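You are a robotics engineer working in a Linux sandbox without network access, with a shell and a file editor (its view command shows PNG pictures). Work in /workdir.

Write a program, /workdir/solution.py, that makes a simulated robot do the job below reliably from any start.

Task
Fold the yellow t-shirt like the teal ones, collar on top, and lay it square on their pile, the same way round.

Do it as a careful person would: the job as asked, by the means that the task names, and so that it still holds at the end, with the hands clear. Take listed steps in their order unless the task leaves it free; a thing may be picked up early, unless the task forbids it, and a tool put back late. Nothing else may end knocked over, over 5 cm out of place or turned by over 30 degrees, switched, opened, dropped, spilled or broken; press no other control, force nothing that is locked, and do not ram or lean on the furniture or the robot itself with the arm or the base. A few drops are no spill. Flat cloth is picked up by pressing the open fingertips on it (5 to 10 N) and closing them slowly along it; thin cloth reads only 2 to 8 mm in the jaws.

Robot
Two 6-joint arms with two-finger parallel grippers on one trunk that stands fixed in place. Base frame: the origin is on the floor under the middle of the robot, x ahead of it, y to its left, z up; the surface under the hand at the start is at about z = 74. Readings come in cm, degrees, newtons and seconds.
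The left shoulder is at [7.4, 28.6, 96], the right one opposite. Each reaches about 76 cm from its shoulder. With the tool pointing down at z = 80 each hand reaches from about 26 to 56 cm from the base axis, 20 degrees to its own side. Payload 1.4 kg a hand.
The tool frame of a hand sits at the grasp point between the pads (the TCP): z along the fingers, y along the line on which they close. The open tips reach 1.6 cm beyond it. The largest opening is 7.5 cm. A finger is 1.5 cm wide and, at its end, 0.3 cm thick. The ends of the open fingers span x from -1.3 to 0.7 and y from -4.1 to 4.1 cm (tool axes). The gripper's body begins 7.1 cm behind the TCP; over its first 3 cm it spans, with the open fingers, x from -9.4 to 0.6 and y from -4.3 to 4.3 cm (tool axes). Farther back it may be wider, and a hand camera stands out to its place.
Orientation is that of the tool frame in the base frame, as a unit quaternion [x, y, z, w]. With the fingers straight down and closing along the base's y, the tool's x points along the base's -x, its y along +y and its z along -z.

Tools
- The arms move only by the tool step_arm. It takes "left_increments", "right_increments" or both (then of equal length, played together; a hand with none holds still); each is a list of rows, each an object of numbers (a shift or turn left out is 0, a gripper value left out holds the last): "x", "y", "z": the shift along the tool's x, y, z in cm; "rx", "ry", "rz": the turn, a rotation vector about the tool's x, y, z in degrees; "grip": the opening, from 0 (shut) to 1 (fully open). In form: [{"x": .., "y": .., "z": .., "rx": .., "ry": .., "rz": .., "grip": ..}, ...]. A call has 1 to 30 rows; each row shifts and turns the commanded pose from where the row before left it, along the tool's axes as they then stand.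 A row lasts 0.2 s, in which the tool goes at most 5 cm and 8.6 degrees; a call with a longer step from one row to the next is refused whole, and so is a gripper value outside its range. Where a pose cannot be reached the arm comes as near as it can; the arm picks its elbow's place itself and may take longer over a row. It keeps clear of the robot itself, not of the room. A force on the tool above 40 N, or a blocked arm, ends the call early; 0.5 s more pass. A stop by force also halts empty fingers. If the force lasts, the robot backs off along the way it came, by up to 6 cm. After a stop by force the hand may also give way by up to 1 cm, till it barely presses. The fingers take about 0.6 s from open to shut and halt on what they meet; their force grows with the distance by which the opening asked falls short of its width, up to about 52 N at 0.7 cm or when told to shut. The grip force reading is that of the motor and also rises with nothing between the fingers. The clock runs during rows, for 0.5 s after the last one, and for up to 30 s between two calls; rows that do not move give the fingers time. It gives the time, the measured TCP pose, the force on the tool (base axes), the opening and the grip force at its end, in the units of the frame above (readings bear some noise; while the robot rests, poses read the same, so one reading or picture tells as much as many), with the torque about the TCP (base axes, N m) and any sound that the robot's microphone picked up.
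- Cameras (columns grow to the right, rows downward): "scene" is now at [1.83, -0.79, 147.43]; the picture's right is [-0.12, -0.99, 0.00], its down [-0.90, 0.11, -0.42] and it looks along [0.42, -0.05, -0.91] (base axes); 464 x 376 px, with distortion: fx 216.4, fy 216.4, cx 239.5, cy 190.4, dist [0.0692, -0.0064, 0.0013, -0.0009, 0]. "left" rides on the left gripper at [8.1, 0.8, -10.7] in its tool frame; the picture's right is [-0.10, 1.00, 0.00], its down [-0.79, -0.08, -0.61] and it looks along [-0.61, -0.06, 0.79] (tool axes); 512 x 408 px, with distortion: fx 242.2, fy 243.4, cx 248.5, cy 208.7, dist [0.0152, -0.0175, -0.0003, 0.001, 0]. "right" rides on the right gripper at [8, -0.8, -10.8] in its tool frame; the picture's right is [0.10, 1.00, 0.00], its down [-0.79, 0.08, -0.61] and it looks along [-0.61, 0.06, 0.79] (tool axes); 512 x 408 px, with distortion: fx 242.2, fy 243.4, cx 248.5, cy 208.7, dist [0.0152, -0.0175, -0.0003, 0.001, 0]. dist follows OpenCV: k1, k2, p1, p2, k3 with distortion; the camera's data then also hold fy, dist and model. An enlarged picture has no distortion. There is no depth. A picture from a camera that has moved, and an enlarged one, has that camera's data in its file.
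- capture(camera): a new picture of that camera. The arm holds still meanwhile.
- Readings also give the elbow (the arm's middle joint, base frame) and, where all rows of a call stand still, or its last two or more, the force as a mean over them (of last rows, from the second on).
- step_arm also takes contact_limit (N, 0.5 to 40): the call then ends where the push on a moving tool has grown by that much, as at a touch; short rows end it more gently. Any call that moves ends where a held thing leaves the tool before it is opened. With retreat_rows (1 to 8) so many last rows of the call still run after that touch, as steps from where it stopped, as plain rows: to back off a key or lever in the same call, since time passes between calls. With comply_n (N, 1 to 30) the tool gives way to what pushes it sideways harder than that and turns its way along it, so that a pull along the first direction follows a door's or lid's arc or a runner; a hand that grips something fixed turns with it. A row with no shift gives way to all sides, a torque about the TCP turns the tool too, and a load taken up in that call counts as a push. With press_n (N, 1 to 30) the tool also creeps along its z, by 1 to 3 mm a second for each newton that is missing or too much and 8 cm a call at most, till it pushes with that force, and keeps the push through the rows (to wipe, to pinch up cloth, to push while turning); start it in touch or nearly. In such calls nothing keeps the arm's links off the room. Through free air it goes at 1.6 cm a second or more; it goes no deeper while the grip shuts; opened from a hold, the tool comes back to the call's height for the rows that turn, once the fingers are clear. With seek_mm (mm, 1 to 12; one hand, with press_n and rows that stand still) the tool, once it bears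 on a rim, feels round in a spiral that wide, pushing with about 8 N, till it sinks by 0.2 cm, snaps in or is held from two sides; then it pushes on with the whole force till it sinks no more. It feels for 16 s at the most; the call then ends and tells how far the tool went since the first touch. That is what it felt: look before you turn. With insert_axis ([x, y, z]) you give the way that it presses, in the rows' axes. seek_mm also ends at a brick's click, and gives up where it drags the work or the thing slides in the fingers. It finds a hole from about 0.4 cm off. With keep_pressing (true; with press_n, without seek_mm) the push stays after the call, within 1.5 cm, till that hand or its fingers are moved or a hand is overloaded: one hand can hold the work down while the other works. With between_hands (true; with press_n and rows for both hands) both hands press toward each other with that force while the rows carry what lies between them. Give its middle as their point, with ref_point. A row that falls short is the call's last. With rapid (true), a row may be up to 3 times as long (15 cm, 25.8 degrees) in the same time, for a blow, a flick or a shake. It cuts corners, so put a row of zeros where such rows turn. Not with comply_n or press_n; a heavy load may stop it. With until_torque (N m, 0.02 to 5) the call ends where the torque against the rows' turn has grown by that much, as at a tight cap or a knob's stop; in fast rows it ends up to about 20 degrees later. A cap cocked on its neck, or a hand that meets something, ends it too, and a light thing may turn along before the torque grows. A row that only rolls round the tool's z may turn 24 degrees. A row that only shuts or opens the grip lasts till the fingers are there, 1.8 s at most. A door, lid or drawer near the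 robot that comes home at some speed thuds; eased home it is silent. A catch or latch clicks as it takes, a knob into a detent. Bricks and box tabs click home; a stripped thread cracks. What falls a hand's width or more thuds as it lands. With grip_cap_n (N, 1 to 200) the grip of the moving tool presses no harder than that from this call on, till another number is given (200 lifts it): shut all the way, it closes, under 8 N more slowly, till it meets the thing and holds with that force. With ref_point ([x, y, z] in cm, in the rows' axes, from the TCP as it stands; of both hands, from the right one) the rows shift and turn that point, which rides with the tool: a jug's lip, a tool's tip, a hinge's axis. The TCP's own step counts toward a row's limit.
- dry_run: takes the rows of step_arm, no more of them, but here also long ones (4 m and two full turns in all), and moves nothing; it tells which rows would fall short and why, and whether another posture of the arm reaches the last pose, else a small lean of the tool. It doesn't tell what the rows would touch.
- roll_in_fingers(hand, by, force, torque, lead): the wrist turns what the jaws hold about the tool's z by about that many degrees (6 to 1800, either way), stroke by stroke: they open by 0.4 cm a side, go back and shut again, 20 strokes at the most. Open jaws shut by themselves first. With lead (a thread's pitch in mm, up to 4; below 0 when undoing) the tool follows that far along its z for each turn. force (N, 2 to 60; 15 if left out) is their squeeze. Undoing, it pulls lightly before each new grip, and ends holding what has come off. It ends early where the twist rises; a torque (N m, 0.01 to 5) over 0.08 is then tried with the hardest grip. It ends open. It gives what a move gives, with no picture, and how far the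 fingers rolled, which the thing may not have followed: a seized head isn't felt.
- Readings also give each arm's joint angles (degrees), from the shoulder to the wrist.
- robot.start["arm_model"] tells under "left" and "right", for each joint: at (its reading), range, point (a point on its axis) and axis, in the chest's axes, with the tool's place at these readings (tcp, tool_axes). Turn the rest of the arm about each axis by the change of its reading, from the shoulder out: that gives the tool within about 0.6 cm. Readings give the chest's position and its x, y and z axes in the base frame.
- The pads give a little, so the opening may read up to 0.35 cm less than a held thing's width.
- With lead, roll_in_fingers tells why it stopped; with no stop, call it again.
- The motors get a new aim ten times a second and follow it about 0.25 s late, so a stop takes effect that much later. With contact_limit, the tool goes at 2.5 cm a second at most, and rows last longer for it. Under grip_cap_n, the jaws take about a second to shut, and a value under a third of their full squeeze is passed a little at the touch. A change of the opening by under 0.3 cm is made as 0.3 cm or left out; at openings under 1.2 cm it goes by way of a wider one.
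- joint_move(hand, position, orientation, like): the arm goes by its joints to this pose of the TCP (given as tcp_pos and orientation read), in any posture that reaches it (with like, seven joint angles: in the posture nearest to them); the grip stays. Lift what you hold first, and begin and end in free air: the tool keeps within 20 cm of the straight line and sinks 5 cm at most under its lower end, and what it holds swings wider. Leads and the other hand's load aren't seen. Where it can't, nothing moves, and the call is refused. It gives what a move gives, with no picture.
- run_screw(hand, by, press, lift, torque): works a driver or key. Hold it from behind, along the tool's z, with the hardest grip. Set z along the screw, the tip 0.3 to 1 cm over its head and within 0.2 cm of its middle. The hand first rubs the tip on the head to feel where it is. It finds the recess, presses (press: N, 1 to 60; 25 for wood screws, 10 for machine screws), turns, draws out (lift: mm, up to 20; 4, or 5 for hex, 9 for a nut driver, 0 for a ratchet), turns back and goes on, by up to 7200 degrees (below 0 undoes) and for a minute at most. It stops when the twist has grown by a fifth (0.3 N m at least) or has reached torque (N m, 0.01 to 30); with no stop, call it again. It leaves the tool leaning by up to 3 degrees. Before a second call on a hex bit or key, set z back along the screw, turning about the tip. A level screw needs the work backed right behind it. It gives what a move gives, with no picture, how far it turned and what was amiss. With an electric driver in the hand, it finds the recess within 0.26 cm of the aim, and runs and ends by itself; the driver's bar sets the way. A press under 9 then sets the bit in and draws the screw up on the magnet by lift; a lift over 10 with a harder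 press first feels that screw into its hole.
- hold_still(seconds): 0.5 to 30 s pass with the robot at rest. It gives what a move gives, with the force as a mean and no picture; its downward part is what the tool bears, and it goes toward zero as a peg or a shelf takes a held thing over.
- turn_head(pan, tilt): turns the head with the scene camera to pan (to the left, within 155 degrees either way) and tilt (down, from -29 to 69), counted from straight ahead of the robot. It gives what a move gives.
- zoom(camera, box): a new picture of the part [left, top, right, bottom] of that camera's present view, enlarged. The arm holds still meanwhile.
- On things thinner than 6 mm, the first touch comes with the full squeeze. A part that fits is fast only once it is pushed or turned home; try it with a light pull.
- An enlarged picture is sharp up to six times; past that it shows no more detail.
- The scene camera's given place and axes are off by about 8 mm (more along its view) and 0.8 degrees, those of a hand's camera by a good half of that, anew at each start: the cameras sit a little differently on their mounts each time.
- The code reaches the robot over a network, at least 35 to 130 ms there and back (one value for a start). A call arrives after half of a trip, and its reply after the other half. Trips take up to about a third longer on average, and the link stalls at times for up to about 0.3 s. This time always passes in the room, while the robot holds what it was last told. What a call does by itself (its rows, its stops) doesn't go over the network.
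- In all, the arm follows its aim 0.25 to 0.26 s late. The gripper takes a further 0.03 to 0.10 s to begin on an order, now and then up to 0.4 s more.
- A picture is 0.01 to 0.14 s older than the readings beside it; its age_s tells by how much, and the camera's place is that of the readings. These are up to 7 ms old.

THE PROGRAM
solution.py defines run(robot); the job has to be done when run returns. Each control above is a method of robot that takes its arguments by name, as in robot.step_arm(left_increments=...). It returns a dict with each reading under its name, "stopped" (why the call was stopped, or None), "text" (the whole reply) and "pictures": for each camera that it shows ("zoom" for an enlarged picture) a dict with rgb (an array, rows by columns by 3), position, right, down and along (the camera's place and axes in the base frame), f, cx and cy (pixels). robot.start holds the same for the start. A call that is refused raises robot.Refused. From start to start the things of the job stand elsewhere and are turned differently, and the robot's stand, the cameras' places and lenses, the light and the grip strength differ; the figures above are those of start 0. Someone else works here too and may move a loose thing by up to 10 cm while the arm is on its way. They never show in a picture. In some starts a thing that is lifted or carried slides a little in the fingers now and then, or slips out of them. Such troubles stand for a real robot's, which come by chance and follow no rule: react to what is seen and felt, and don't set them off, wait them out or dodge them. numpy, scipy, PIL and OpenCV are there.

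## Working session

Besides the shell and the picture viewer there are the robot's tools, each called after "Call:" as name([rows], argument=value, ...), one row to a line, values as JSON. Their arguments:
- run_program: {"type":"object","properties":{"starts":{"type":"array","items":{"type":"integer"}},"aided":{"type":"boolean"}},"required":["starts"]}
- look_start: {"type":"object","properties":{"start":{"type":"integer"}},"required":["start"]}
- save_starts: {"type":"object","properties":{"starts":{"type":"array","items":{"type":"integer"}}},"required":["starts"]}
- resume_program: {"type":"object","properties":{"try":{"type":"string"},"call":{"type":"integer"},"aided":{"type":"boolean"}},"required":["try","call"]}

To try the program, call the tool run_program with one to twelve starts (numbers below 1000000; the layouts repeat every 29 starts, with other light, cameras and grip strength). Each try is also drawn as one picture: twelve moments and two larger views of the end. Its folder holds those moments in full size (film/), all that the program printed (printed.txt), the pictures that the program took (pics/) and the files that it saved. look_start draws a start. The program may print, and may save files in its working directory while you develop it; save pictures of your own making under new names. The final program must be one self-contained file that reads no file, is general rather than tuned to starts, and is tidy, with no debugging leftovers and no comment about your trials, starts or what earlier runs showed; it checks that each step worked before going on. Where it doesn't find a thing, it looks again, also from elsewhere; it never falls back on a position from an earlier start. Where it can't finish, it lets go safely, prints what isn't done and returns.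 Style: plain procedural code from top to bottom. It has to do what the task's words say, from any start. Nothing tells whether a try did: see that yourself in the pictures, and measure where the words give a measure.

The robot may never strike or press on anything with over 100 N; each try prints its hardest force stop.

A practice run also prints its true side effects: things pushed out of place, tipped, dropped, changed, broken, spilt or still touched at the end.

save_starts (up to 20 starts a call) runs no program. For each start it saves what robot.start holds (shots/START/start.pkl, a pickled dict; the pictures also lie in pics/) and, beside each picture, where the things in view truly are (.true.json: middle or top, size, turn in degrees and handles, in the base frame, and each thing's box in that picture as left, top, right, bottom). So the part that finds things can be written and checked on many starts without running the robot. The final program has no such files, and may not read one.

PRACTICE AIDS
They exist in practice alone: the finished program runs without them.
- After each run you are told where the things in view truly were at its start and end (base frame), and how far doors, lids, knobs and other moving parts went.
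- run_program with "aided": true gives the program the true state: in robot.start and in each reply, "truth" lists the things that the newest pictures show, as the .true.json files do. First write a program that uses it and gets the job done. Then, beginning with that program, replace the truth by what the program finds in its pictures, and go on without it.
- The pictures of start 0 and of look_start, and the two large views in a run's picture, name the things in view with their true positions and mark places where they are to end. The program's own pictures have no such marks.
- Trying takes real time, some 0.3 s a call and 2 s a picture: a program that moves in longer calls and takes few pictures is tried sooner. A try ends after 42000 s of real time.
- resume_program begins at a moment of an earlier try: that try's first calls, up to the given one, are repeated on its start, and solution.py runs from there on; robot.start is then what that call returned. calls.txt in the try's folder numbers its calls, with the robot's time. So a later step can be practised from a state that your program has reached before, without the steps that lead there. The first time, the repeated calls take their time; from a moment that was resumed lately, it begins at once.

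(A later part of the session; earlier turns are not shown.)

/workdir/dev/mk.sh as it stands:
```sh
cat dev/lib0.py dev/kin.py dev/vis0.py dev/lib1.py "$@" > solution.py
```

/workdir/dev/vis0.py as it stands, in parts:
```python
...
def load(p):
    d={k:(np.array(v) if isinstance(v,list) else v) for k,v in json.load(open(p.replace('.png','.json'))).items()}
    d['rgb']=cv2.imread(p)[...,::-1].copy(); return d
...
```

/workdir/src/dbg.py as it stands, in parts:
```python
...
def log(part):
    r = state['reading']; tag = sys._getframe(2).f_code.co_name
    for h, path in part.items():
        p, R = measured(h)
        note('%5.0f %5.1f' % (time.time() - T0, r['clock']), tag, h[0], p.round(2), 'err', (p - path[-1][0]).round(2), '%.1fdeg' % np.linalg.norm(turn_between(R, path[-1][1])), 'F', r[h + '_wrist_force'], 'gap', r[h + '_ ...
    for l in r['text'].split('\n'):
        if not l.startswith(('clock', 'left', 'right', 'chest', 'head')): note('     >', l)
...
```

View /workdir/pics/a.png

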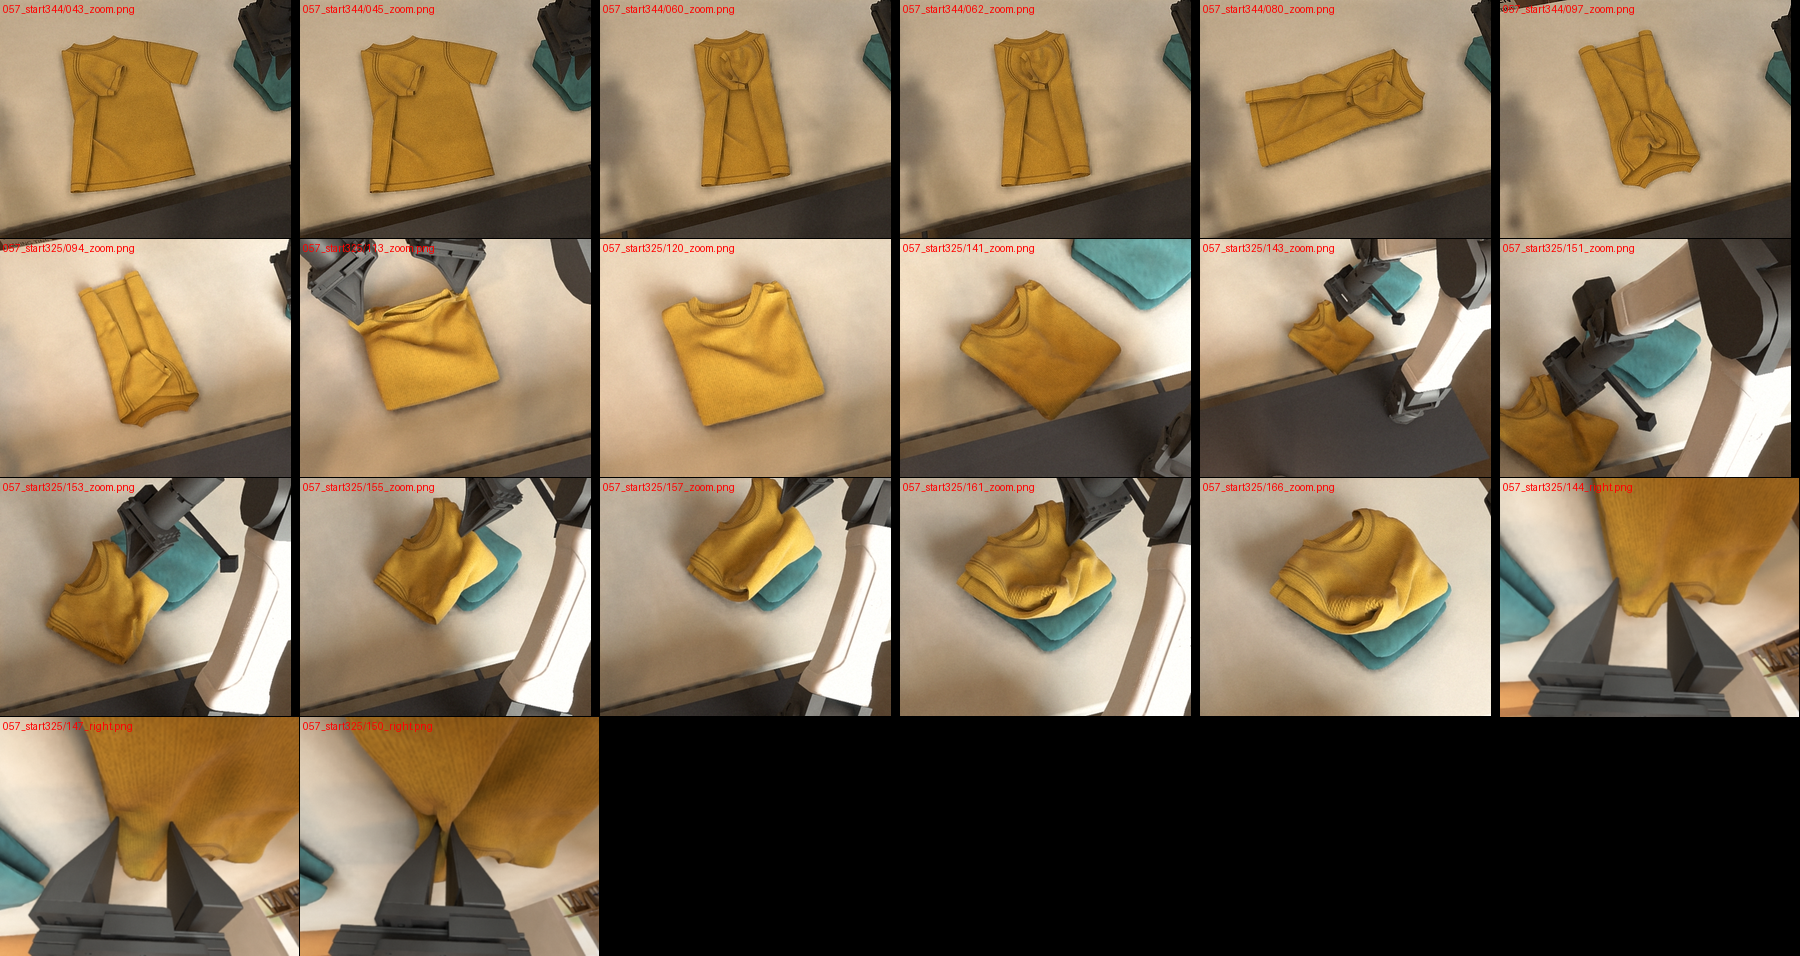

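```bash
cd /workdir && cat dev/loc.py | cut -c1-250 | head -30; python3 - <<'P'
import glob,pickle,numpy as np
np.set_printoptions(suppress=True,precision=1,linewidth=200)
sp=np.array([1.2,1.2,.4,2.5,2.5,3]); Z=[];n=0
for d in sorted(glob.glob('runs/05[12367]_*')):
    ks=[pickle.load(open(f,'rb')) for f in sorted(glob.glob(d+'/k*_loc.pkl'))]
    try: L=[l for l in open(d+'/log.txt') if l.startswith('   locate')]
    except: continue
    sh=[float(l.split('share')[1].split()[0]) for l in L]; n+=len(ks)
    rej=[(i-len(ks),k['hand'][0],k['height'],(k['error']-k['expected']).round(1),s) for i,(k,s) in enumerate(zip(ks,sh)) if s<=.7 or np.abs((k['error']-k['expected'])/sp).max()>=3.2]
    Z.append([ks[-2]['error'][2],ks[-1]['error'][2],np.mean([k['error'][2] for k in ks[:-2] if k['hand']=='right'])])
    m=np.array([np.array(l.split('[')[-1].strip(']\n').split(),float) for l in L if 'right' in l])
    if rej: print(d[5:],'mount y',m[:,1]); [print('      ',*r) for r in rej]
print(n,np.mean(Z,0),np.std(Z,0))
P
```

```text
exec(open('/workdir/dev/h.py').read())
ims=[]
for f in sys.argv[1:]:
    k=pickle.load(open(f,'rb')); p=k['picture']; tip,axes,e=k['tip'],k['axes'],k['error']; im=p['rgb'].copy()
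    for u,v in rim_pixels(p,(tip,axes),k['gap']): cv2.circle(im,(int(u),int(v)),1,(255,0,0),-1)
    m=k['mask']; P=np.c_[cells(m&~ndimage.binary_erosion(m))[::2],np.zeros(len(cells(m&~ndimage.binary_erosion(m))[::2]))+74+k['height']]
    Q=tip+(P-tip-e[:3])@turn(e[3:])
    for u,v in project(p,Q):
        if abs(u)<2000 and abs(v)<2000: cv2.circle(im,(int(u),int(v)),1,(0,0,255),-1)
    cv2.putText(im,f[5:]+' '+k['hand']+str(e.round(1)),(2,12),0,.4,(255,0,0)); ims.append(im)
while len(ims)%3: ims.append(ims[0]*0)
cv2.imwrite('pics/a.png',np.vstack([np.hstack(ims[i:i+3]) for i in range(0,len(ims),3)])[...,::-1])
051_start262 mount y [-0.1 -0.1 -0.4 -0.2 -0.3  0.1 -0.1 -0.1]
       -1 r 5.0 [-2.7  3.5  0.3 10.1  0.2 -0.1] 0.82
052_start283 mount y [-0.8 -0.8 -0.9 -0.8 -0.8 -0.7 -0.8]
       -2 r 1.0 [ 0.2 -0.2 -1.5 -2.7 -0.8  1. ] 1.0
053_start272 mount y [-0.2 -0.1 -0.2 -0.2 -0.1 -0.2 -0.1]
       -2 r 1.0 [ 0.4  0.5 -1.4 -2.9  0.8 -2.7] 1.0
053_start278 mount y [ 0.3  0.3  0.6  0.5  0.7 -0.1  0.2]
       -2 r 1.0 [ 0.6  0.1 -1.7 -0.9  2.5 -1.2] 0.96
056_start325 mount y [ 0.   0.3  0.1  0.1  0.6  0.9 -0.2]
       -2 r 1.0 [ 1.  -0.  -2.3 -0.4 -2.3 -5. ] 0.95
       -1 r 1 [ 0.2  1.8 -1.6 -5.4  0.5 -5.2] 0.83
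056_start344 mount y [-0.9 -0.8 -0.8 -0.8 -0.7 -1.2 -0.8]
       -12 l 0.4 [ 0.4 -0.7  1.3 -1.6 -3.9  3. ] 1.0
       -2 r 1.0 [ 0.2 -0.4 -1.9 -3.5 -2.7  0.1] 0.99
057_start325 mount y [ 0.1  0.3  0.1  0.2  0.6  0.9 -0.2]
       -2 r 1.0 [ 0.6 -0.2 -2.2 -0.2 -1.2 -5.3] 0.96
       -1 r 1 [-0.3  1.5 -2.3 -6.5  2.2 -7.3] 0.9
057_start344 mount y [-0.7 -0.8 -0.8 -0.8 -1.1 -1.2 -1.  -1.1]
       -3 r 1.0 [ 0.7 -0.5 -2.  -3.6 -1.5  1.9] 0.98
722 [-0.6 -0.5  0. ] [0.6 0.5 0.3]
```

```bash
cd /workdir; ls; cat mkfinal.sh mk.sh; wc -l src/*.py; diff -r old/src_054 src
```

```text
__pycache__
dev
mk.sh
mkfinal.sh
old
pics
runs
shots
solution.py
src
start0
summ.py
v.sh
x
cd /workdir; python3 - <<'P'
import re
s='\n\n\n'.join(''.join(l for l in open(f'src/{f}.py') if '#DBG' not in l).strip('\n') for f in ('a_base','b_move','c_see','d_hand','e_steps'))+'\n'
open('solution.py','w').write(s)
P
python3 -m py_compile solution.py
# sh mk.sh [state file to resume from]
cd /workdir; cat src/a_base.py src/dbg.py src/b_move.py src/c_see.py src/d_hand.py src/e_steps.py > solution.py
[ -n "$1" ] && echo "RESUME = '$(base64 -w0 $1)'" >> solution.py
python3 -m py_compile solution.py
  108 src/a_base.py
   90 src/b_move.py
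  265 src/c_see.py
   96 src/d_hand.py
   37 src/dbg.py
  345 src/e_steps.py
  941 total
diff -r old/src_054/a_base.py src/a_base.py
21c21
< SLEEVE_SPAN, HALF_WIDTH, FOLDED_LENGTH, PILE_HEIGHT = 46.6, 9.0, 19.9, 4.0
---
> SLEEVE_SPAN, HALF_WIDTH, FOLDED_LENGTH, PILE_HEIGHT = 46.6, 8.7, 19.9, 4.0
diff -r old/src_054/d_hand.py src/d_hand.py
25c25
<     down = on_readings({hand: (tip + (0.3 + abs(axes[2, 0])) * UP, axes) for hand, (tip, axes) in spots.items()})
---
>     down = on_readings({hand: (tip + (0.3 + abs(axes[2, 0])) * UP - 0.4 * axes[:, 2], axes) for hand, (tip, axes) in spots.items()})
27c27
<     for _ in range(3):
---
>     for _ in range(4):
29c29
<         play({hand: [pose] * 3 for hand, pose in aims(spots).items()}, press_n=force)
---
>         play({hand: [pose] * 5 for hand, pose in aims(spots).items()}, press_n=force)
diff -r old/src_054/e_steps.py src/e_steps.py
129c129
<     aside = np.clip(extent(lying, 1, hem - 5, hem - 1.5).mean() - shoulders.mean(), -3, 3) + 0.8
---
>     aside = np.clip(extent(lying, 1, hem - 5, hem - 1.5).mean() - shoulders.mean(), -3, 3) + 0.9
228c228
<         lags.append(np.clip(surplus + left - edge_v, -1.2, 2))
---
>         lags.append(np.clip(surplus + left - edge_v, -1.5, 2))
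232c232
<     v = np.interp(pitch, [-15, -5, 15], [-6.4, -6.7, -6.9]) - surplus
---
>     v = np.interp(pitch, [-15, -5, 15], [-6.6, -6.9, -7.1]) - surplus
```

```bash
cd /workdir; cat src/a_base.py src/b_move.py
```

```text
"""Fold the yellow t-shirt and lay it, collar up, on the pile of teal ones."""
import cv2
import numpy as np
from scipy import ndimage, optimize
from scipy.spatial.transform import Rotation

HANDS = ("left", "right")
SIDE = {"left": 1, "right": -1}
SHOULDER = {hand: np.array([6.0, 30 * SIDE[hand], 96]) for hand in HANDS}
UP = np.array([0.0, 0.0, 1.0])
TABLE = 74.0
TIP = np.array([-0.3, 0.0, 1.6])  # middle of the fingertips, in the tool frame
FULL_OPENING = 7.5
CELL = 0.2
MAP_X, MAP_Y = np.meshgrid(np.arange(8, 92, CELL), np.arange(-85, 60, CELL), indexing="ij")

# Left halves of two outlines as (u toward the collar, v to the left): a spread shirt from
# the middle of its hem, and a folded one from its centre.
SPREAD = np.array([(0, 15.1), (23.3, 15.1), (21.9, 18.7), (30.1, 23.8), (36.4, 12.6), (38.2, 9), (40.2, 5), (38.7, 2)])
FOLDED = np.array([(-9.7, 3), (-9.2, 7.7), (-8.0, 8.6), (6.3, 8.6), (8.2, 6.8), (9.3, 4.5), (8.8, 2)])
SLEEVE_SPAN, HALF_WIDTH, FOLDED_LENGTH, PILE_HEIGHT = 46.6, 8.7, 19.9, 4.0
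CLEAR_SPOTS = (30, -55), (17, -58), (30, -14), (40, -45)  # where the right hand waits while the head looks at the pile

state = {}


class Trouble(Exception):
    """A step did not go as planned."""


# ---------------------------------------------------------------- geometry
# A pose is (fingertip position, tool axes); a frame is (origin, heading).


def unit(heading):
    return np.array([np.cos(np.radians(heading)), np.sin(np.radians(heading)), 0.0])


def heading_of(vector):
    return np.degrees(np.arctan2(vector[1], vector[0]))


def turn(vector):
    return Rotation.from_rotvec(np.radians(vector)).as_matrix()


def turn_between(a, b):
    return np.degrees(Rotation.from_matrix(a.T @ b).as_rotvec())


def blend(a, b, t):
    return a @ turn(turn_between(a, b) * t)


def leaning(lean, toward):
    return turn(lean * unit(toward - 90))


def tool(yaw, lean=0, toward=0):
    """Tool axes: fingers down, turned by yaw, then pointed by lean toward a heading."""
    return leaning(lean, toward) @ turn(yaw * UP) @ np.diag([-1.0, 1.0, -1.0])


def place(frame, u, v, height=0.0):
    """The point u along and v to the left in a frame, so high over the table."""
    origin, heading = frame
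    return np.array([origin[0], origin[1], TABLE + height]) + u * unit(heading) + v * unit(heading + 90)


def local(frame, points):
    origin, heading = frame
    return (np.asarray(points)[..., :2] - origin[:2]) @ np.array([unit(heading)[:2], unit(heading + 90)[:2]]).T


def joints(hand, pose):
    """The arm's joint angles at a pose, and the length by which it could stretch further."""
    tip, axes = pose
    side = SIDE[hand]
    wrist = tip - axes @ (TIP + [4.41, 0, 16.64]) - SHOULDER[hand]
    azimuth = heading_of(wrist)
    out, across, fingers = unit(azimuth), unit(azimuth + 90), axes[:, 2]
    link = fingers - across * (fingers @ across)
    link /= np.linalg.norm(link)
    ahead, above = (wrist - 7.39 * link) @ out - 2, (wrist - 7.39 * link)[2]
    span, upper, fore = np.hypot(ahead, above), 26.4, 25.22
    a = np.degrees(np.arccos(np.clip((upper**2 + span**2 - fore**2) / (2 * upper * span), -1, 1)))
    b = np.degrees(np.arccos(np.clip((fore**2 + span**2 - upper**2) / (2 * fore * span), -1, 1)))
    shoulder, elbow = 90 - heading_of((ahead, above)) - a, 13.75 + a + b
    pitch = 180 - heading_of((-link[2], link @ out)) - shoulder - elbow
    swing = 90 + side * np.degrees(np.arcsin(fingers @ across))
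    front = np.cross(link, across)
    roll = side * heading_of((-axes[:, 0] @ front, axes[:, 0] @ np.cross(fingers, front)))
    return np.array([-side * azimuth, shoulder, elbow, pitch, swing, roll]), upper + fore - span


def in_reach(hand, pose):
    angles, slack = joints(hand, pose)
    return slack > 1.0 and angles[2] < 170 and abs(angles[3]) < 85 and abs(angles[4] - 90) < 84


def within_reach(hand, tip, axes):
    """The pose, with its fingers pointed away from the shoulder and rolled as far as it takes to reach it."""
    outward = heading_of(tip - SHOULDER[hand])
    poses = ((tip, leaning(lean, outward) @ axes) for lean in range(60))
    tip, axes = next((pose for pose in poses if in_reach(hand, pose)), (tip, axes))
    roll = joints(hand, (tip, axes))[0][5]
    return tip, axes @ turn(SIDE[hand] * (roll - np.clip(roll, -115, 115)) * UP)


# ------------------------------------------------------------------ motion


def reading(hand, name):
    return state["reading"][f"{hand}_{name}"]


def measured(hand):
    axes = Rotation.from_quat(reading(hand, "orientation")).as_matrix()
    return np.array(reading(hand, "tcp_pos")) + axes @ TIP, axes


def rows_along(hand, path):
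    """Rows for step_arm through (tip, axes) or (tip, axes, opening), from the hand's present aim."""
    rows, (tip, axes) = [], state["aim"][hand]
    for next_tip, next_axes, *opening in path:
        shift = axes.T @ (next_tip - next_axes @ TIP - tip + axes @ TIP)
        row = dict(zip(("x", "y", "z", "rx", "ry", "rz"), map(float, [*shift, *turn_between(axes, next_axes)])))
        if opening:
            row["grip"] = float(opening[0]) / FULL_OPENING
        rows.append(row)
        tip, axes = next_tip, next_axes
    return rows


def play(paths, leeway=1, **options):
    """Run the hands' paths together; raise Trouble where they are stopped or fall short."""
    for first in range(0, len(next(iter(paths.values()))), 30):
        part = {hand: path[first:first + 30] for hand, path in paths.items()}
        rows = {f"{hand}_increments": rows_along(hand, path) for hand, path in part.items()}
        state["reading"] = state["robot"].step_arm(**rows, **options)
        fault = state["reading"]["stopped"]
        log(part)  #DBG
        for hand, path in part.items():
            (tip, axes), (true_tip, true_axes) = path[-1][:2], measured(hand)
            if "press_n" in options:
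                sunk = (true_tip - tip) @ axes[:, 2] + max(0.0, reading(hand, "wrist_force")[2]) / 14
                tip = tip + sunk * axes[:, 2]
            lag = max(np.linalg.norm(tip - true_tip) / 2.5, np.linalg.norm(turn_between(axes, true_axes)) / 5)
            if lag > (2 if "press_n" in options else leeway):
                fault = fault or f"the {hand} hand fell short of its aim"
            if "press_n" not in options and (tip[2] > TABLE + 3.5 or lag > 1):
                trust = 1.0 if lag > 0.35 else 0.5
                tip, axes = tip + trust * (true_tip - tip), blend(axes, true_axes, trust)
            state["aim"][hand] = tip, axes
        if fault:
            state["aim"].update({hand: measured(hand) for hand in part})
            raise Trouble(fault)


def fractions(count):
    return np.arange(1, count + 1) / count


def line(start, end, count, *opening):
    return [(start[0] + (end[0] - start[0]) * t, blend(start[1], end[1], t), *opening) for t in fractions(count)]


def route(stops, *opening, step=4.6):
    """Straight paths from the present aims through stops, each a pose for every moving hand."""
    paths, last = {hand: [] for hand in stops[0]}, state["aim"]
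    for stop in stops:
        stop, count = {hand: within_reach(hand, *pose) for hand, pose in stop.items()}, 1
        for hand, (tip, axes) in stop.items():
            angle = np.linalg.norm(turn_between(last[hand][1], axes))
            count = max(count, int(np.ceil(max(np.linalg.norm(tip - last[hand][0]) / step, angle / 8.3))))
        for hand in stop:
            paths[hand] += line(last[hand], stop[hand], count, *opening)
        last = stop
    return paths


def shifted(poses, shift):
    return {hand: (pose[0] + shift, pose[1]) for hand, pose in poses.items()}


def aims(hands=HANDS):
    return {hand: state["aim"][hand] for hand in hands}


def park(right=(33, -29)):
    """Lift the hands and take them out of the head camera's view of the work."""
    lifted, aside = {}, {}
    for hand, spot in zip(HANDS, ((33, 33), right)):
        (tip, axes), spot = state["aim"][hand], np.array([*spot, TABLE + 17])
        if np.linalg.norm(tip - spot) > 2:
            lifted[hand], aside[hand] = (tip + max(0.0, TABLE + 11 - tip[2]) * UP, axes), (spot, tool(0))
    if aside:
        play(route([lifted, aside]))
```

```bash
cd /workdir; cat src/c_see.py
```

```text
# ------------------------------------------------------------------ vision
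# The head camera's pictures are laid out as maps of the table. Each hand camera then
# tells where its fingertips are on that map, which takes out the errors of both.


def project(picture, points):
    rays = np.asarray(points, float) - picture["position"]
    depth = np.maximum(rays @ picture["along"], 1e-3)
    x, y = rays @ picture["right"] / depth, rays @ picture["down"] / depth
    k1, k2, p1, p2, k3 = picture.get("dist", np.zeros(5))
    r2 = np.minimum(x * x + y * y, 3)
    radial = 1 + r2 * (k1 + r2 * (k2 + r2 * k3))
    x, y = x * radial + 2 * p1 * x * y + p2 * (r2 + 2 * x * x), y * radial + p1 * (r2 + 2 * y * y) + 2 * p2 * x * y
    return np.stack([picture["cx"] + picture["f"] * x, picture["cy"] + picture.get("fy", picture["f"]) * y], -1)


def rays_of(picture, pixels):
    lens = np.array([[picture["f"], 0, picture["cx"]], [0, picture.get("fy", picture["f"]), picture["cy"]], [0, 0, 1]])
    dist = np.array(picture.get("dist", np.zeros(5)))
    flat = cv2.undistortPoints(np.array(pixels, float).reshape(-1, 1, 2), lens, dist).reshape(-1, 2)
    return flat[:, :1] * picture["right"] + flat[:, 1:] * picture["down"] + picture["along"]


def colours(picture):
    """Masks of the yellow and teal cloth and of the pale table, whatever the colour of the light."""
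    red, green, blue = np.log(cv2.GaussianBlur(picture["rgb"], (0, 0), 0.8) + 8.0).transpose(2, 0, 1)
    greenness, warmth, bright = green - red, green - blue, red > np.log(100)
    plain = bright & (np.abs(greenness + 0.1) < 0.22) & (warmth < 0.35)
    cast = (np.median(greenness[plain]), np.median(warmth[plain])) if plain.sum() > 2000 else (-0.13, 0.17)
    greenness, warmth = greenness - cast[0], warmth - cast[1]
    teal = (greenness > 0.27) & (green > np.log(30))
    yellow = (warmth > 0.37) & (warmth + greenness > 0.2) & (red > np.log(45)) & ~teal
    return {"yellow": yellow, "teal": teal, "pale": bright & ~yellow & ~teal}


def on_map(picture, mask, height):
    pixels = project(picture, np.stack([MAP_X, MAP_Y, np.full_like(MAP_X, TABLE + height)], -1)).astype("f4")
    return cv2.remap(mask.astype("f4"), pixels[..., 0], pixels[..., 1], cv2.INTER_LINEAR) > 0.5


def largest(mask):
    labels, _ = ndimage.label(ndimage.binary_opening(mask, iterations=2))
    return ndimage.binary_fill_holes(labels == 1 + np.argmax(np.bincount(labels.ravel(), minlength=2)[1:]))


def cells(mask):
    return np.c_[MAP_X[mask], MAP_Y[mask]]


def distance_field(mask):
    outside, inside = (cv2.distanceTransform(m.astype("u1"), cv2.DIST_L2, cv2.DIST_MASK_PRECISE) for m in (~mask, mask))
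    return np.where(mask, 0.5 - inside, outside - 0.5).astype(float) * CELL


def sample(grid, points):
    index = [(points[..., 0] - MAP_X[0, 0]) / CELL, (points[..., 1] - MAP_Y[0, 0]) / CELL]
    return ndimage.map_coordinates(grid, index, order=1, mode="nearest")


def zoom_on(centre, half):
    scene = state["scene"]
    corners = project(scene, [[centre[0] + a, centre[1] + b, TABLE + 1] for a in (-half, half) for b in (-half, half)])
    size = scene["rgb"].shape[1::-1]
    box = [*np.clip(corners.min(0), 0, size), *np.clip(corners.max(0), 0, size)]
    picture = state["robot"].zoom(camera="scene", box=[int(edge) for edge in box])["pictures"]["zoom"]
    return {**picture, "position": picture["position"] + state["head_error"] * UP}


def footprint(picture, colour, heights):
    """Where on the map the picture shows that colour at all of these heights; notes what the robot hides."""
    masks = colours(picture)
    dark = ndimage.binary_opening(~np.any(list(masks.values()), axis=0), iterations=8)
    state["hidden"] = ndimage.binary_dilation(on_map(picture, dark, heights[0]) | on_map(picture, dark, heights[-1]), iterations=4)
    return largest(np.all([on_map(picture, masks[colour], height) for height in heights], axis=0))


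def find(colour, heights=(0.4,)):
    """Footprint of the cloth of that colour, from a wide picture and then a close one."""
    for pan in (None, 20, -45, -15):
        if pan is not None:
            state["robot"].turn_head(pan=pan, tilt=65)
        state["scene"] = state["robot"].capture(camera="scene")["pictures"]["scene"]
        points = cells(footprint(state["scene"], colour, heights))
        if len(points) > 1500:
            low, high = points.min(0), points.max(0)
            mask = footprint(zoom_on((low + high) / 2, max(high - low) / 2 + 5), colour, heights)
            if mask.sum() > 1500:
                return mask
    raise Trouble(f"no {colour} shirt is in view")


def extent(points, axis, low, high):
    """The ends, along one axis, of the points that lie between low and high on the other."""
    band = points[(points[:, 1 - axis] > min(low, high)) & (points[:, 1 - axis] < max(low, high)), axis]
    if len(band) < 20:
        raise Trouble("the cloth is not where its outline should be")
    return np.percentile(band, [0.5, 99.5]) + [-0.15, 0.15]


def edge_near(mask, point, inward):
    """Where the line through a point, followed inward, first meets the shape."""
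    points = point + np.arange(-6, 6, 0.05)[:, None] * inward
    inside = sample(mask.astype(float), points) > 0.5
    if inside[0] or not inside.any():
        raise Trouble("the edge of the cloth is not where it should be")
    return points[np.argmax(inside)]


def square_frame(mask):
    """Frame (middle of the near edge, heading) and length of an oblong shape that points roughly ahead."""
    points = cells(mask)
    if len(points) < 1000:
        raise Trouble("the cloth is not in view")
    frame = points.mean(0), 0.0
    for _ in range(4):
        inside = local(frame, points)
        near, far = extent(inside, 0, -7, 7)
        along = np.linspace(near + 3.5, far - 5, 10)
        edges = np.array([extent(inside, 1, u - 0.5, u + 0.5) for u in along])
        slope, middle = np.polyfit(along, edges.mean(1), 1)
        frame = place(frame, 0, middle), frame[1] + np.degrees(np.arctan(slope))
    return (place(frame, near, 0), frame[1]), far - near


def outline(half, left=np.inf, right=np.inf):
    """A whole outline from its left half, cut off so far to either side."""
    return np.clip(np.vstack([half, half[::-1] * [1, -1]]), [-np.inf, -right], [np.inf, left])


def filled(corners):
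    pixels = np.round((corners - [MAP_X[0, 0], MAP_Y[0, 0]]) / CELL).astype("i4")
    return cv2.fillPoly(np.zeros(MAP_X.shape, "u1"), [pixels[:, ::-1].copy()], 1) > 0


def fit_outline(mask, corners, headings, origin=None):
    """Lay an outline on a shape that may be partly hidden.

    Gives its frame, the share of the outline that is seen and how far the shape sticks out of it."""
    if mask.sum() < 1500:
        raise Trouble("the cloth is not in view")
    anchor = np.array([35.0, 0.0])
    shape = filled(corners + anchor)
    field, middle = distance_field(shape), cells(shape).mean(0) - anchor
    rim = cells(mask & ~ndimage.binary_erosion(mask))[::3]
    weight = 1 - 0.8 * sample(state["hidden"].astype(float), rim)

    def beyond(guess):
        return sample(field, local((guess[:2], guess[2]), rim) + anchor) + CELL / 2

    def misfit(guess, scale):
        off = beyond(guess)
        scale = np.where(off > 0, 2 * scale, scale)
        return np.where(off > 0, 1, weight) * off / np.sqrt(1 + (off / scale) ** 2)

    fits = []
    for heading in headings:
        guess = [*(place((cells(mask).mean(0), heading), *-middle) if origin is None else origin)[:2], heading]
        for scale in (4, 1.5, 0.6) if origin is None else (1.5, 0.6):
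            fit = optimize.least_squares(misfit, guess, args=(scale,), x_scale=[1, 1, 3], max_nfev=25)
            guess = fit.x
        fits.append(fit)
    best = min(fits, key=lambda fit: fit.cost).x
    frame = place((best, 0), 0, 0), best[2]
    edge = np.array([place(frame, u, v) for u, v in cells(shape & ~ndimage.binary_erosion(shape))[::3] - anchor])
    return frame, np.mean(np.abs(sample(distance_field(mask), edge)) < 1.2), np.percentile(beyond(best), 99)


def was_moved(picture, colour, mask, height):
    """Whether the picture shows cloth of that colour beside its known footprint."""
    shown = ndimage.binary_opening(on_map(picture, colours(picture)[colour], height) & ~state["hidden"], iterations=2)
    beside = distance_field(mask)
    return np.sum(shown & (beside > (3 if colour == "teal" else 1.5)) & (beside < 11.5)) * CELL**2 > 6


def find_pile():
    """Frame of the pile; the right arm moves on while it hides too much of it."""
    for spot in dict.fromkeys([state["clear"], *CLEAR_SPOTS]):
        park(right=spot)
        try:
            mask = find("teal", (1.5, 3.0))
            frame, seen, excess = fit_outline(mask, outline(FOLDED), (-25, 0, 25))
        except Trouble:
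            continue
        note("   pile", frame[0].round(1), "%.1f seen %.2f excess %.1f" % (frame[1], seen, excess))  #DBG
        if seen > 0.6 and excess < 2:
            whole = filled(np.array([place(frame, u, v)[:2] for u, v in outline(FOLDED)]))
            state.update(pile=mask | whole, clear=spot)
            return frame
    raise Trouble("the pile is not in view")


def mount_error(picture, pose, gap):
    """How far a hand camera sits from its given place (tool axes), from where it shows the fingertips."""
    tip, axes = pose
    bright = np.log(cv2.GaussianBlur(picture["rgb"][..., 0].astype("f4"), (0, 0), 0.8) + 10)
    bright += 0.4 * colours(picture)["yellow"].astype("f4")
    score, kernel, fade = 0, np.ones((7, 7), "u1"), np.exp(-np.arange(41) / 14)[:, None]
    for s in (-1, 1):
        wedge = np.zeros((41, 61), "u1")
        cv2.fillPoly(wedge, [np.array([[30 + s * a, b] for a, b in ((-2, 10), (-5, 22), (-4, 40), (20, 40), (2, 10))])], 1)
        outer, inner = (cv2.dilate(wedge, kernel) - wedge) * fade, (wedge - cv2.erode(wedge, kernel)) * fade
        u, v = project(picture, tip + axes @ [0.9, s * (gap / 2 + 0.15), 0])
        patch = cv2.getRectSubPix(bright, (111, 91), (u, v + 10))
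        match = cv2.matchTemplate(patch, (outer / outer.sum() - inner / inner.sum()).astype("f4"), cv2.TM_CCORR)
        score = score + ndimage.maximum_filter(match, 3)
    down, right = np.array(np.unravel_index(np.argmax(cv2.GaussianBlur(score, (0, 0), 1.5)), score.shape)) - 25
    depth = (tip - picture["position"]) @ picture["along"]
    return -axes.T @ (right * np.array(picture["right"]) + down * np.array(picture["down"])) * depth / picture["f"]


def rim_pixels(picture, pose, gap):
    """Pixels of a hand camera's picture where the yellow cloth borders on the table."""
    tip, axes = pose
    masks = colours(picture)
    labels, _ = ndimage.label(ndimage.binary_opening(masks["yellow"], iterations=2))
    cloth = ndimage.binary_fill_holes((np.bincount(labels.ravel()) > 1500)[labels] & (labels > 0))
    table = ndimage.binary_dilation(ndimage.binary_opening(masks["pale"], iterations=3), iterations=5)
    rim = (cloth & ~ndimage.binary_erosion(cloth, border_value=1) & table).astype("u1")
    finger = np.array([[1.3, -0.4, 0.3], [1.3, 0.7, 0.3], [-0.7, -0.4, 0.3], [-4.7, -0.4, -6.6], [0.3, -0.5, -6.6], [0.3, 4, -6.6], [-4.7, 4, -6.6]])
    for s in (-1, 1):
        corners = project(picture, tip + (finger + [0, gap / 2, 0]) * [1, s, 1] @ axes.T)
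        cv2.fillConvexPoly(rim, cv2.convexHull(corners.astype("i4")), 0)
    rim[int(project(picture, tip - 6.1 * axes[:, 2])[1]):] = 0
    return np.argwhere(rim)[::3, ::-1]


def locate_hand(hand, mask, height):
    """Update the offset between a hand's readings and the map, by laying its camera's view on the map."""
    picture = dict(state["robot"].capture(camera=hand)["pictures"][hand])
    (tip, axes), gap = measured(hand), reading(hand, "finger_gap")
    state["mounts"][hand].append(mount_error(picture, (tip, axes), gap))
    picture["position"] = picture["position"] + axes @ np.median(state["mounts"][hand], axis=0)
    pixels = rim_pixels(picture, (tip, axes), gap)
    if len(pixels) < 30:
        return
    field = distance_field(mask)

    def hits(error, rays):
        tilt = turn(error[3:])
        eye, rays = tip + error[:3] + tilt @ (picture["position"] - tip), rays @ tilt.T
        return eye + rays * (TABLE + height - eye[2]) / np.minimum(rays[:, 2:], -0.05)

    rays = rays_of(picture, pixels)
    reach = np.linalg.norm((hits(np.zeros(6), rays) - tip)[:, :2], axis=1)
    rays, noise = rays[reach < 28], 0.15 + 0.015 * reach[reach < 28]
    if len(rays) < 30:
        return
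    expected, spread = np.r_[state["offset"][hand], 0, 0, 0], np.array([1.2, 1.2, 0.4, 2.5, 2.5, 3])

    def misfit(error, scale):
        off = sample(field, hits(error, rays)) / noise / scale
        return np.r_[0.5 * scale * np.sign(off) * np.sqrt(np.log1p(off**2)), (error - expected) / spread * max(1, scale / 2)]

    error = expected
    for scale in (8, 3, 1.5):
        error = optimize.least_squares(misfit, error, args=(scale,), x_scale=spread, max_nfev=20).x
    share = np.mean(np.abs(sample(field, hits(error, rays))) < 2 * noise)
    note("   locate", hand, error.round(2), "share %.2f" % share, len(rays), state["mounts"][hand][-1].round(2))  #DBG
    keep("loc", picture=picture, tip=tip, axes=axes, gap=gap, mask=mask, height=height, error=error, expected=expected, hand=hand)  #DBG
    if share > 0.7 and np.abs((error - expected) / spread).max() < 3.2:
        state["offset"][hand] = np.array([error[0], error[1], 0.0])
```

```bash
cd /workdir; cat src/d_hand.py src/dbg.py
```

```text
# ---------------------------------------------------------- handling cloth


def on_readings(poses):
    """Poses on the map as the hands have to read them."""
    return {hand: within_reach(hand, tip - state["offset"][hand], axes) for hand, (tip, axes) in poses.items()}


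def tip_on_map(hand):
    return measured(hand)[0] + state["offset"][hand]


def crowding():
    """How much closer to each other the hands read than they are; the robot keeps them apart by its readings."""
    return (state["offset"]["left"] - state["offset"]["right"])[1]


def press_on(mask, spots, opening, force, height=0.4):
    """Hover over spots on the cloth, see that it still lies there, and press the fingertips on it."""
    play(route([on_readings(shifted(spots, rise * UP)) for rise in (8, 4.5)], opening))
    if was_moved(zoom_on(cells(mask).mean(0), 30), "yellow", mask, height):
        raise Trouble("the shirt was moved")
    for hand in spots:
        locate_hand(hand, mask, height)
    down = on_readings({hand: (tip + (0.3 + abs(axes[2, 0])) * UP - 0.4 * axes[:, 2], axes) for hand, (tip, axes) in spots.items()})
    play(route([shifted(down, 2 * UP), down], step=1.5))
    for _ in range(4):
        before = {hand: measured(hand)[0][2] for hand in spots}
        play({hand: [pose] * 5 for hand, pose in aims(spots).items()}, press_n=force)
        if all(reading(hand, "wrist_force")[2] > 0.6 * force or before[hand] - measured(hand)[0][2] < 0.1 for hand in spots):
            cap(*spots)  #DBG
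            return
    raise Trouble("the fingertips did not meet the cloth")


def slide(hands, frame, goal, force=2.5):
    """Take the cloth under the fingertips along the table from one frame to another.

    Fingers that come toward the shoulder tip that way, so that the soft wrist does not trail."""
    def pose(hand, t):
        tip, axes = state["aim"][hand]
        pivot, rotation = frame[0] - state["offset"][hand], turn((goal[1] - frame[1]) * t * UP)
        moved = pivot + (goal[0] - frame[0]) * t + rotation @ (tip - pivot) + 0.25 * UP
        inward = np.linalg.norm(tip - SHOULDER[hand]) - np.linalg.norm(moved - SHOULDER[hand])
        return within_reach(hand, moved, rotation @ axes @ turn([0, np.clip(1.8 * inward, 0, 16), 0]))

    travel = max(np.linalg.norm(pose(hand, 1)[0] - pose(hand, 0)[0]) for hand in hands)
    steps = fractions(int(max(abs(goal[1] - frame[1]) / 6.5, travel / 1.2)) + 2) * (1 + 0.3 / max(travel, 3))
    play({hand: [pose(hand, t) for t in steps] for hand in hands}, press_n=force)
    cap(*hands)  #DBG
    play(route([{hand: (tip + [0, SIDE[hand], 4.5], axes) for hand, (tip, axes) in aims(hands).items()}], step=3))


def pinch(mask, grips, opening, bite, **options):
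    """Pinch up the cloth; each grip is a point on its edge, the way inward and the tool's axes."""
    spots = {hand: (edge + inward * (bite - opening / 2), axes) for hand, (edge, inward, axes) in grips.items()}
    press_on(mask, spots, opening, 7, **options)
    gaps = [*(opening + (1 - opening) * fractions(int((opening - 1) / 0.7))), 0.0]
    play({hand: [(tip + grips[hand][1] * (opening - gap) / 2, axes, gap) for gap in gaps]
          for hand, (tip, axes) in aims(grips).items()}, press_n=7)
    cap(*grips)  #DBG
    check_hold(grips)


def check_hold(hands):
    for hand in hands:
        if reading(hand, "finger_gap") < 0.08:
            raise Trouble(f"the {hand} hand holds no cloth")


def carry(paths):
    """Run paths with cloth in the fingers, and see that it is still there."""
    play(paths, leeway=3)
    check_hold(paths)


def stroke_off(poses, onward, opening, sweep):
    """Open the fingers and stroke the held edge flat; sweep lists how far onward and up they go."""
    play({hand: [(*within_reach(hand, tip + ahead * onward + rise * UP, axes), opening) for ahead, rise in sweep]
          for hand, (tip, axes) in poses.items()})


def clear_of_pile(frame, points, margin, most):
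    """The frame, moved to the left until these points of it keep their distance from the pile."""
    field = distance_field(state["pile"])
    for shift in np.arange(0, most + 0.1, 0.5):
        moved = frame[0] + [0, shift, 0], frame[1]
        if sample(field, np.array([place(moved, u, v) for u, v in points])).min() > margin:
            break
    return moved


def ahead_of_robot(x):
    return np.array([x, 0, TABLE]) + np.mean(list(state["offset"].values()), axis=0)



import time, pickle, sys, traceback  #DBG
np.set_printoptions(suppress=True)
T0 = time.time()
def note(*a):
    with open('log.txt', 'a') as f: print(*a, file=f)
def keep(name, **k):
    state['n'] = state.get('n', 0) + 1
    pickle.dump(k, open('k%02d_%s.pkl' % (state['n'], name), 'wb'))
def log(part):
    r = state['reading']; tag = sys._getframe(2).f_code.co_name
    for h, path in part.items():
        p, R = measured(h)
        note('%5.0f %5.1f' % (time.time() - T0, r['clock']), tag, h[0], p.round(2), 'err', (p - path[-1][0]).round(2), '%.1fdeg' % np.linalg.norm(turn_between(R, path[-1][1])), 'F', r[h + '_wrist_force'], 'gap', r[h + '_finger_gap'], r[h + '_finger_force'], r['stopped'] or '')
    for l in r['text'].split('\n'):
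        if not l.startswith(('clock', 'left', 'right', 'chest', 'head')): note('     >', l)
def truth():
    for t in state['reading'].get('truth', []):
        note('   truth', {k: v for k, v in t.items() if k in ('centre', 'top_z', 'own_corners', 'neck', 'yaw', 'size', 'turn')})
def cap(*cs):
    for c in cs: state['robot'].capture(camera=c)
RESUME = None
STOP = 9
def checkpoint(number):
    small = {k: state[k] for k in state if k not in ('robot', 'reading', 'aim', 'scene', 'hidden', 'n')}
    c = state['reading']['clock']
    note('== step %d at %.1f' % (number, c))
    import zlib
    open('state_%05.1f_%d.z' % (c, number), 'wb').write(zlib.compress(pickle.dumps((number, small))))
def skipped(number):
    if number >= STOP: return True
    if RESUME is None: return False
    import zlib, base64
    first, small = pickle.loads(zlib.decompress(base64.b64decode(RESUME)))
    if number == first: state.update(small)
    return number < first
```

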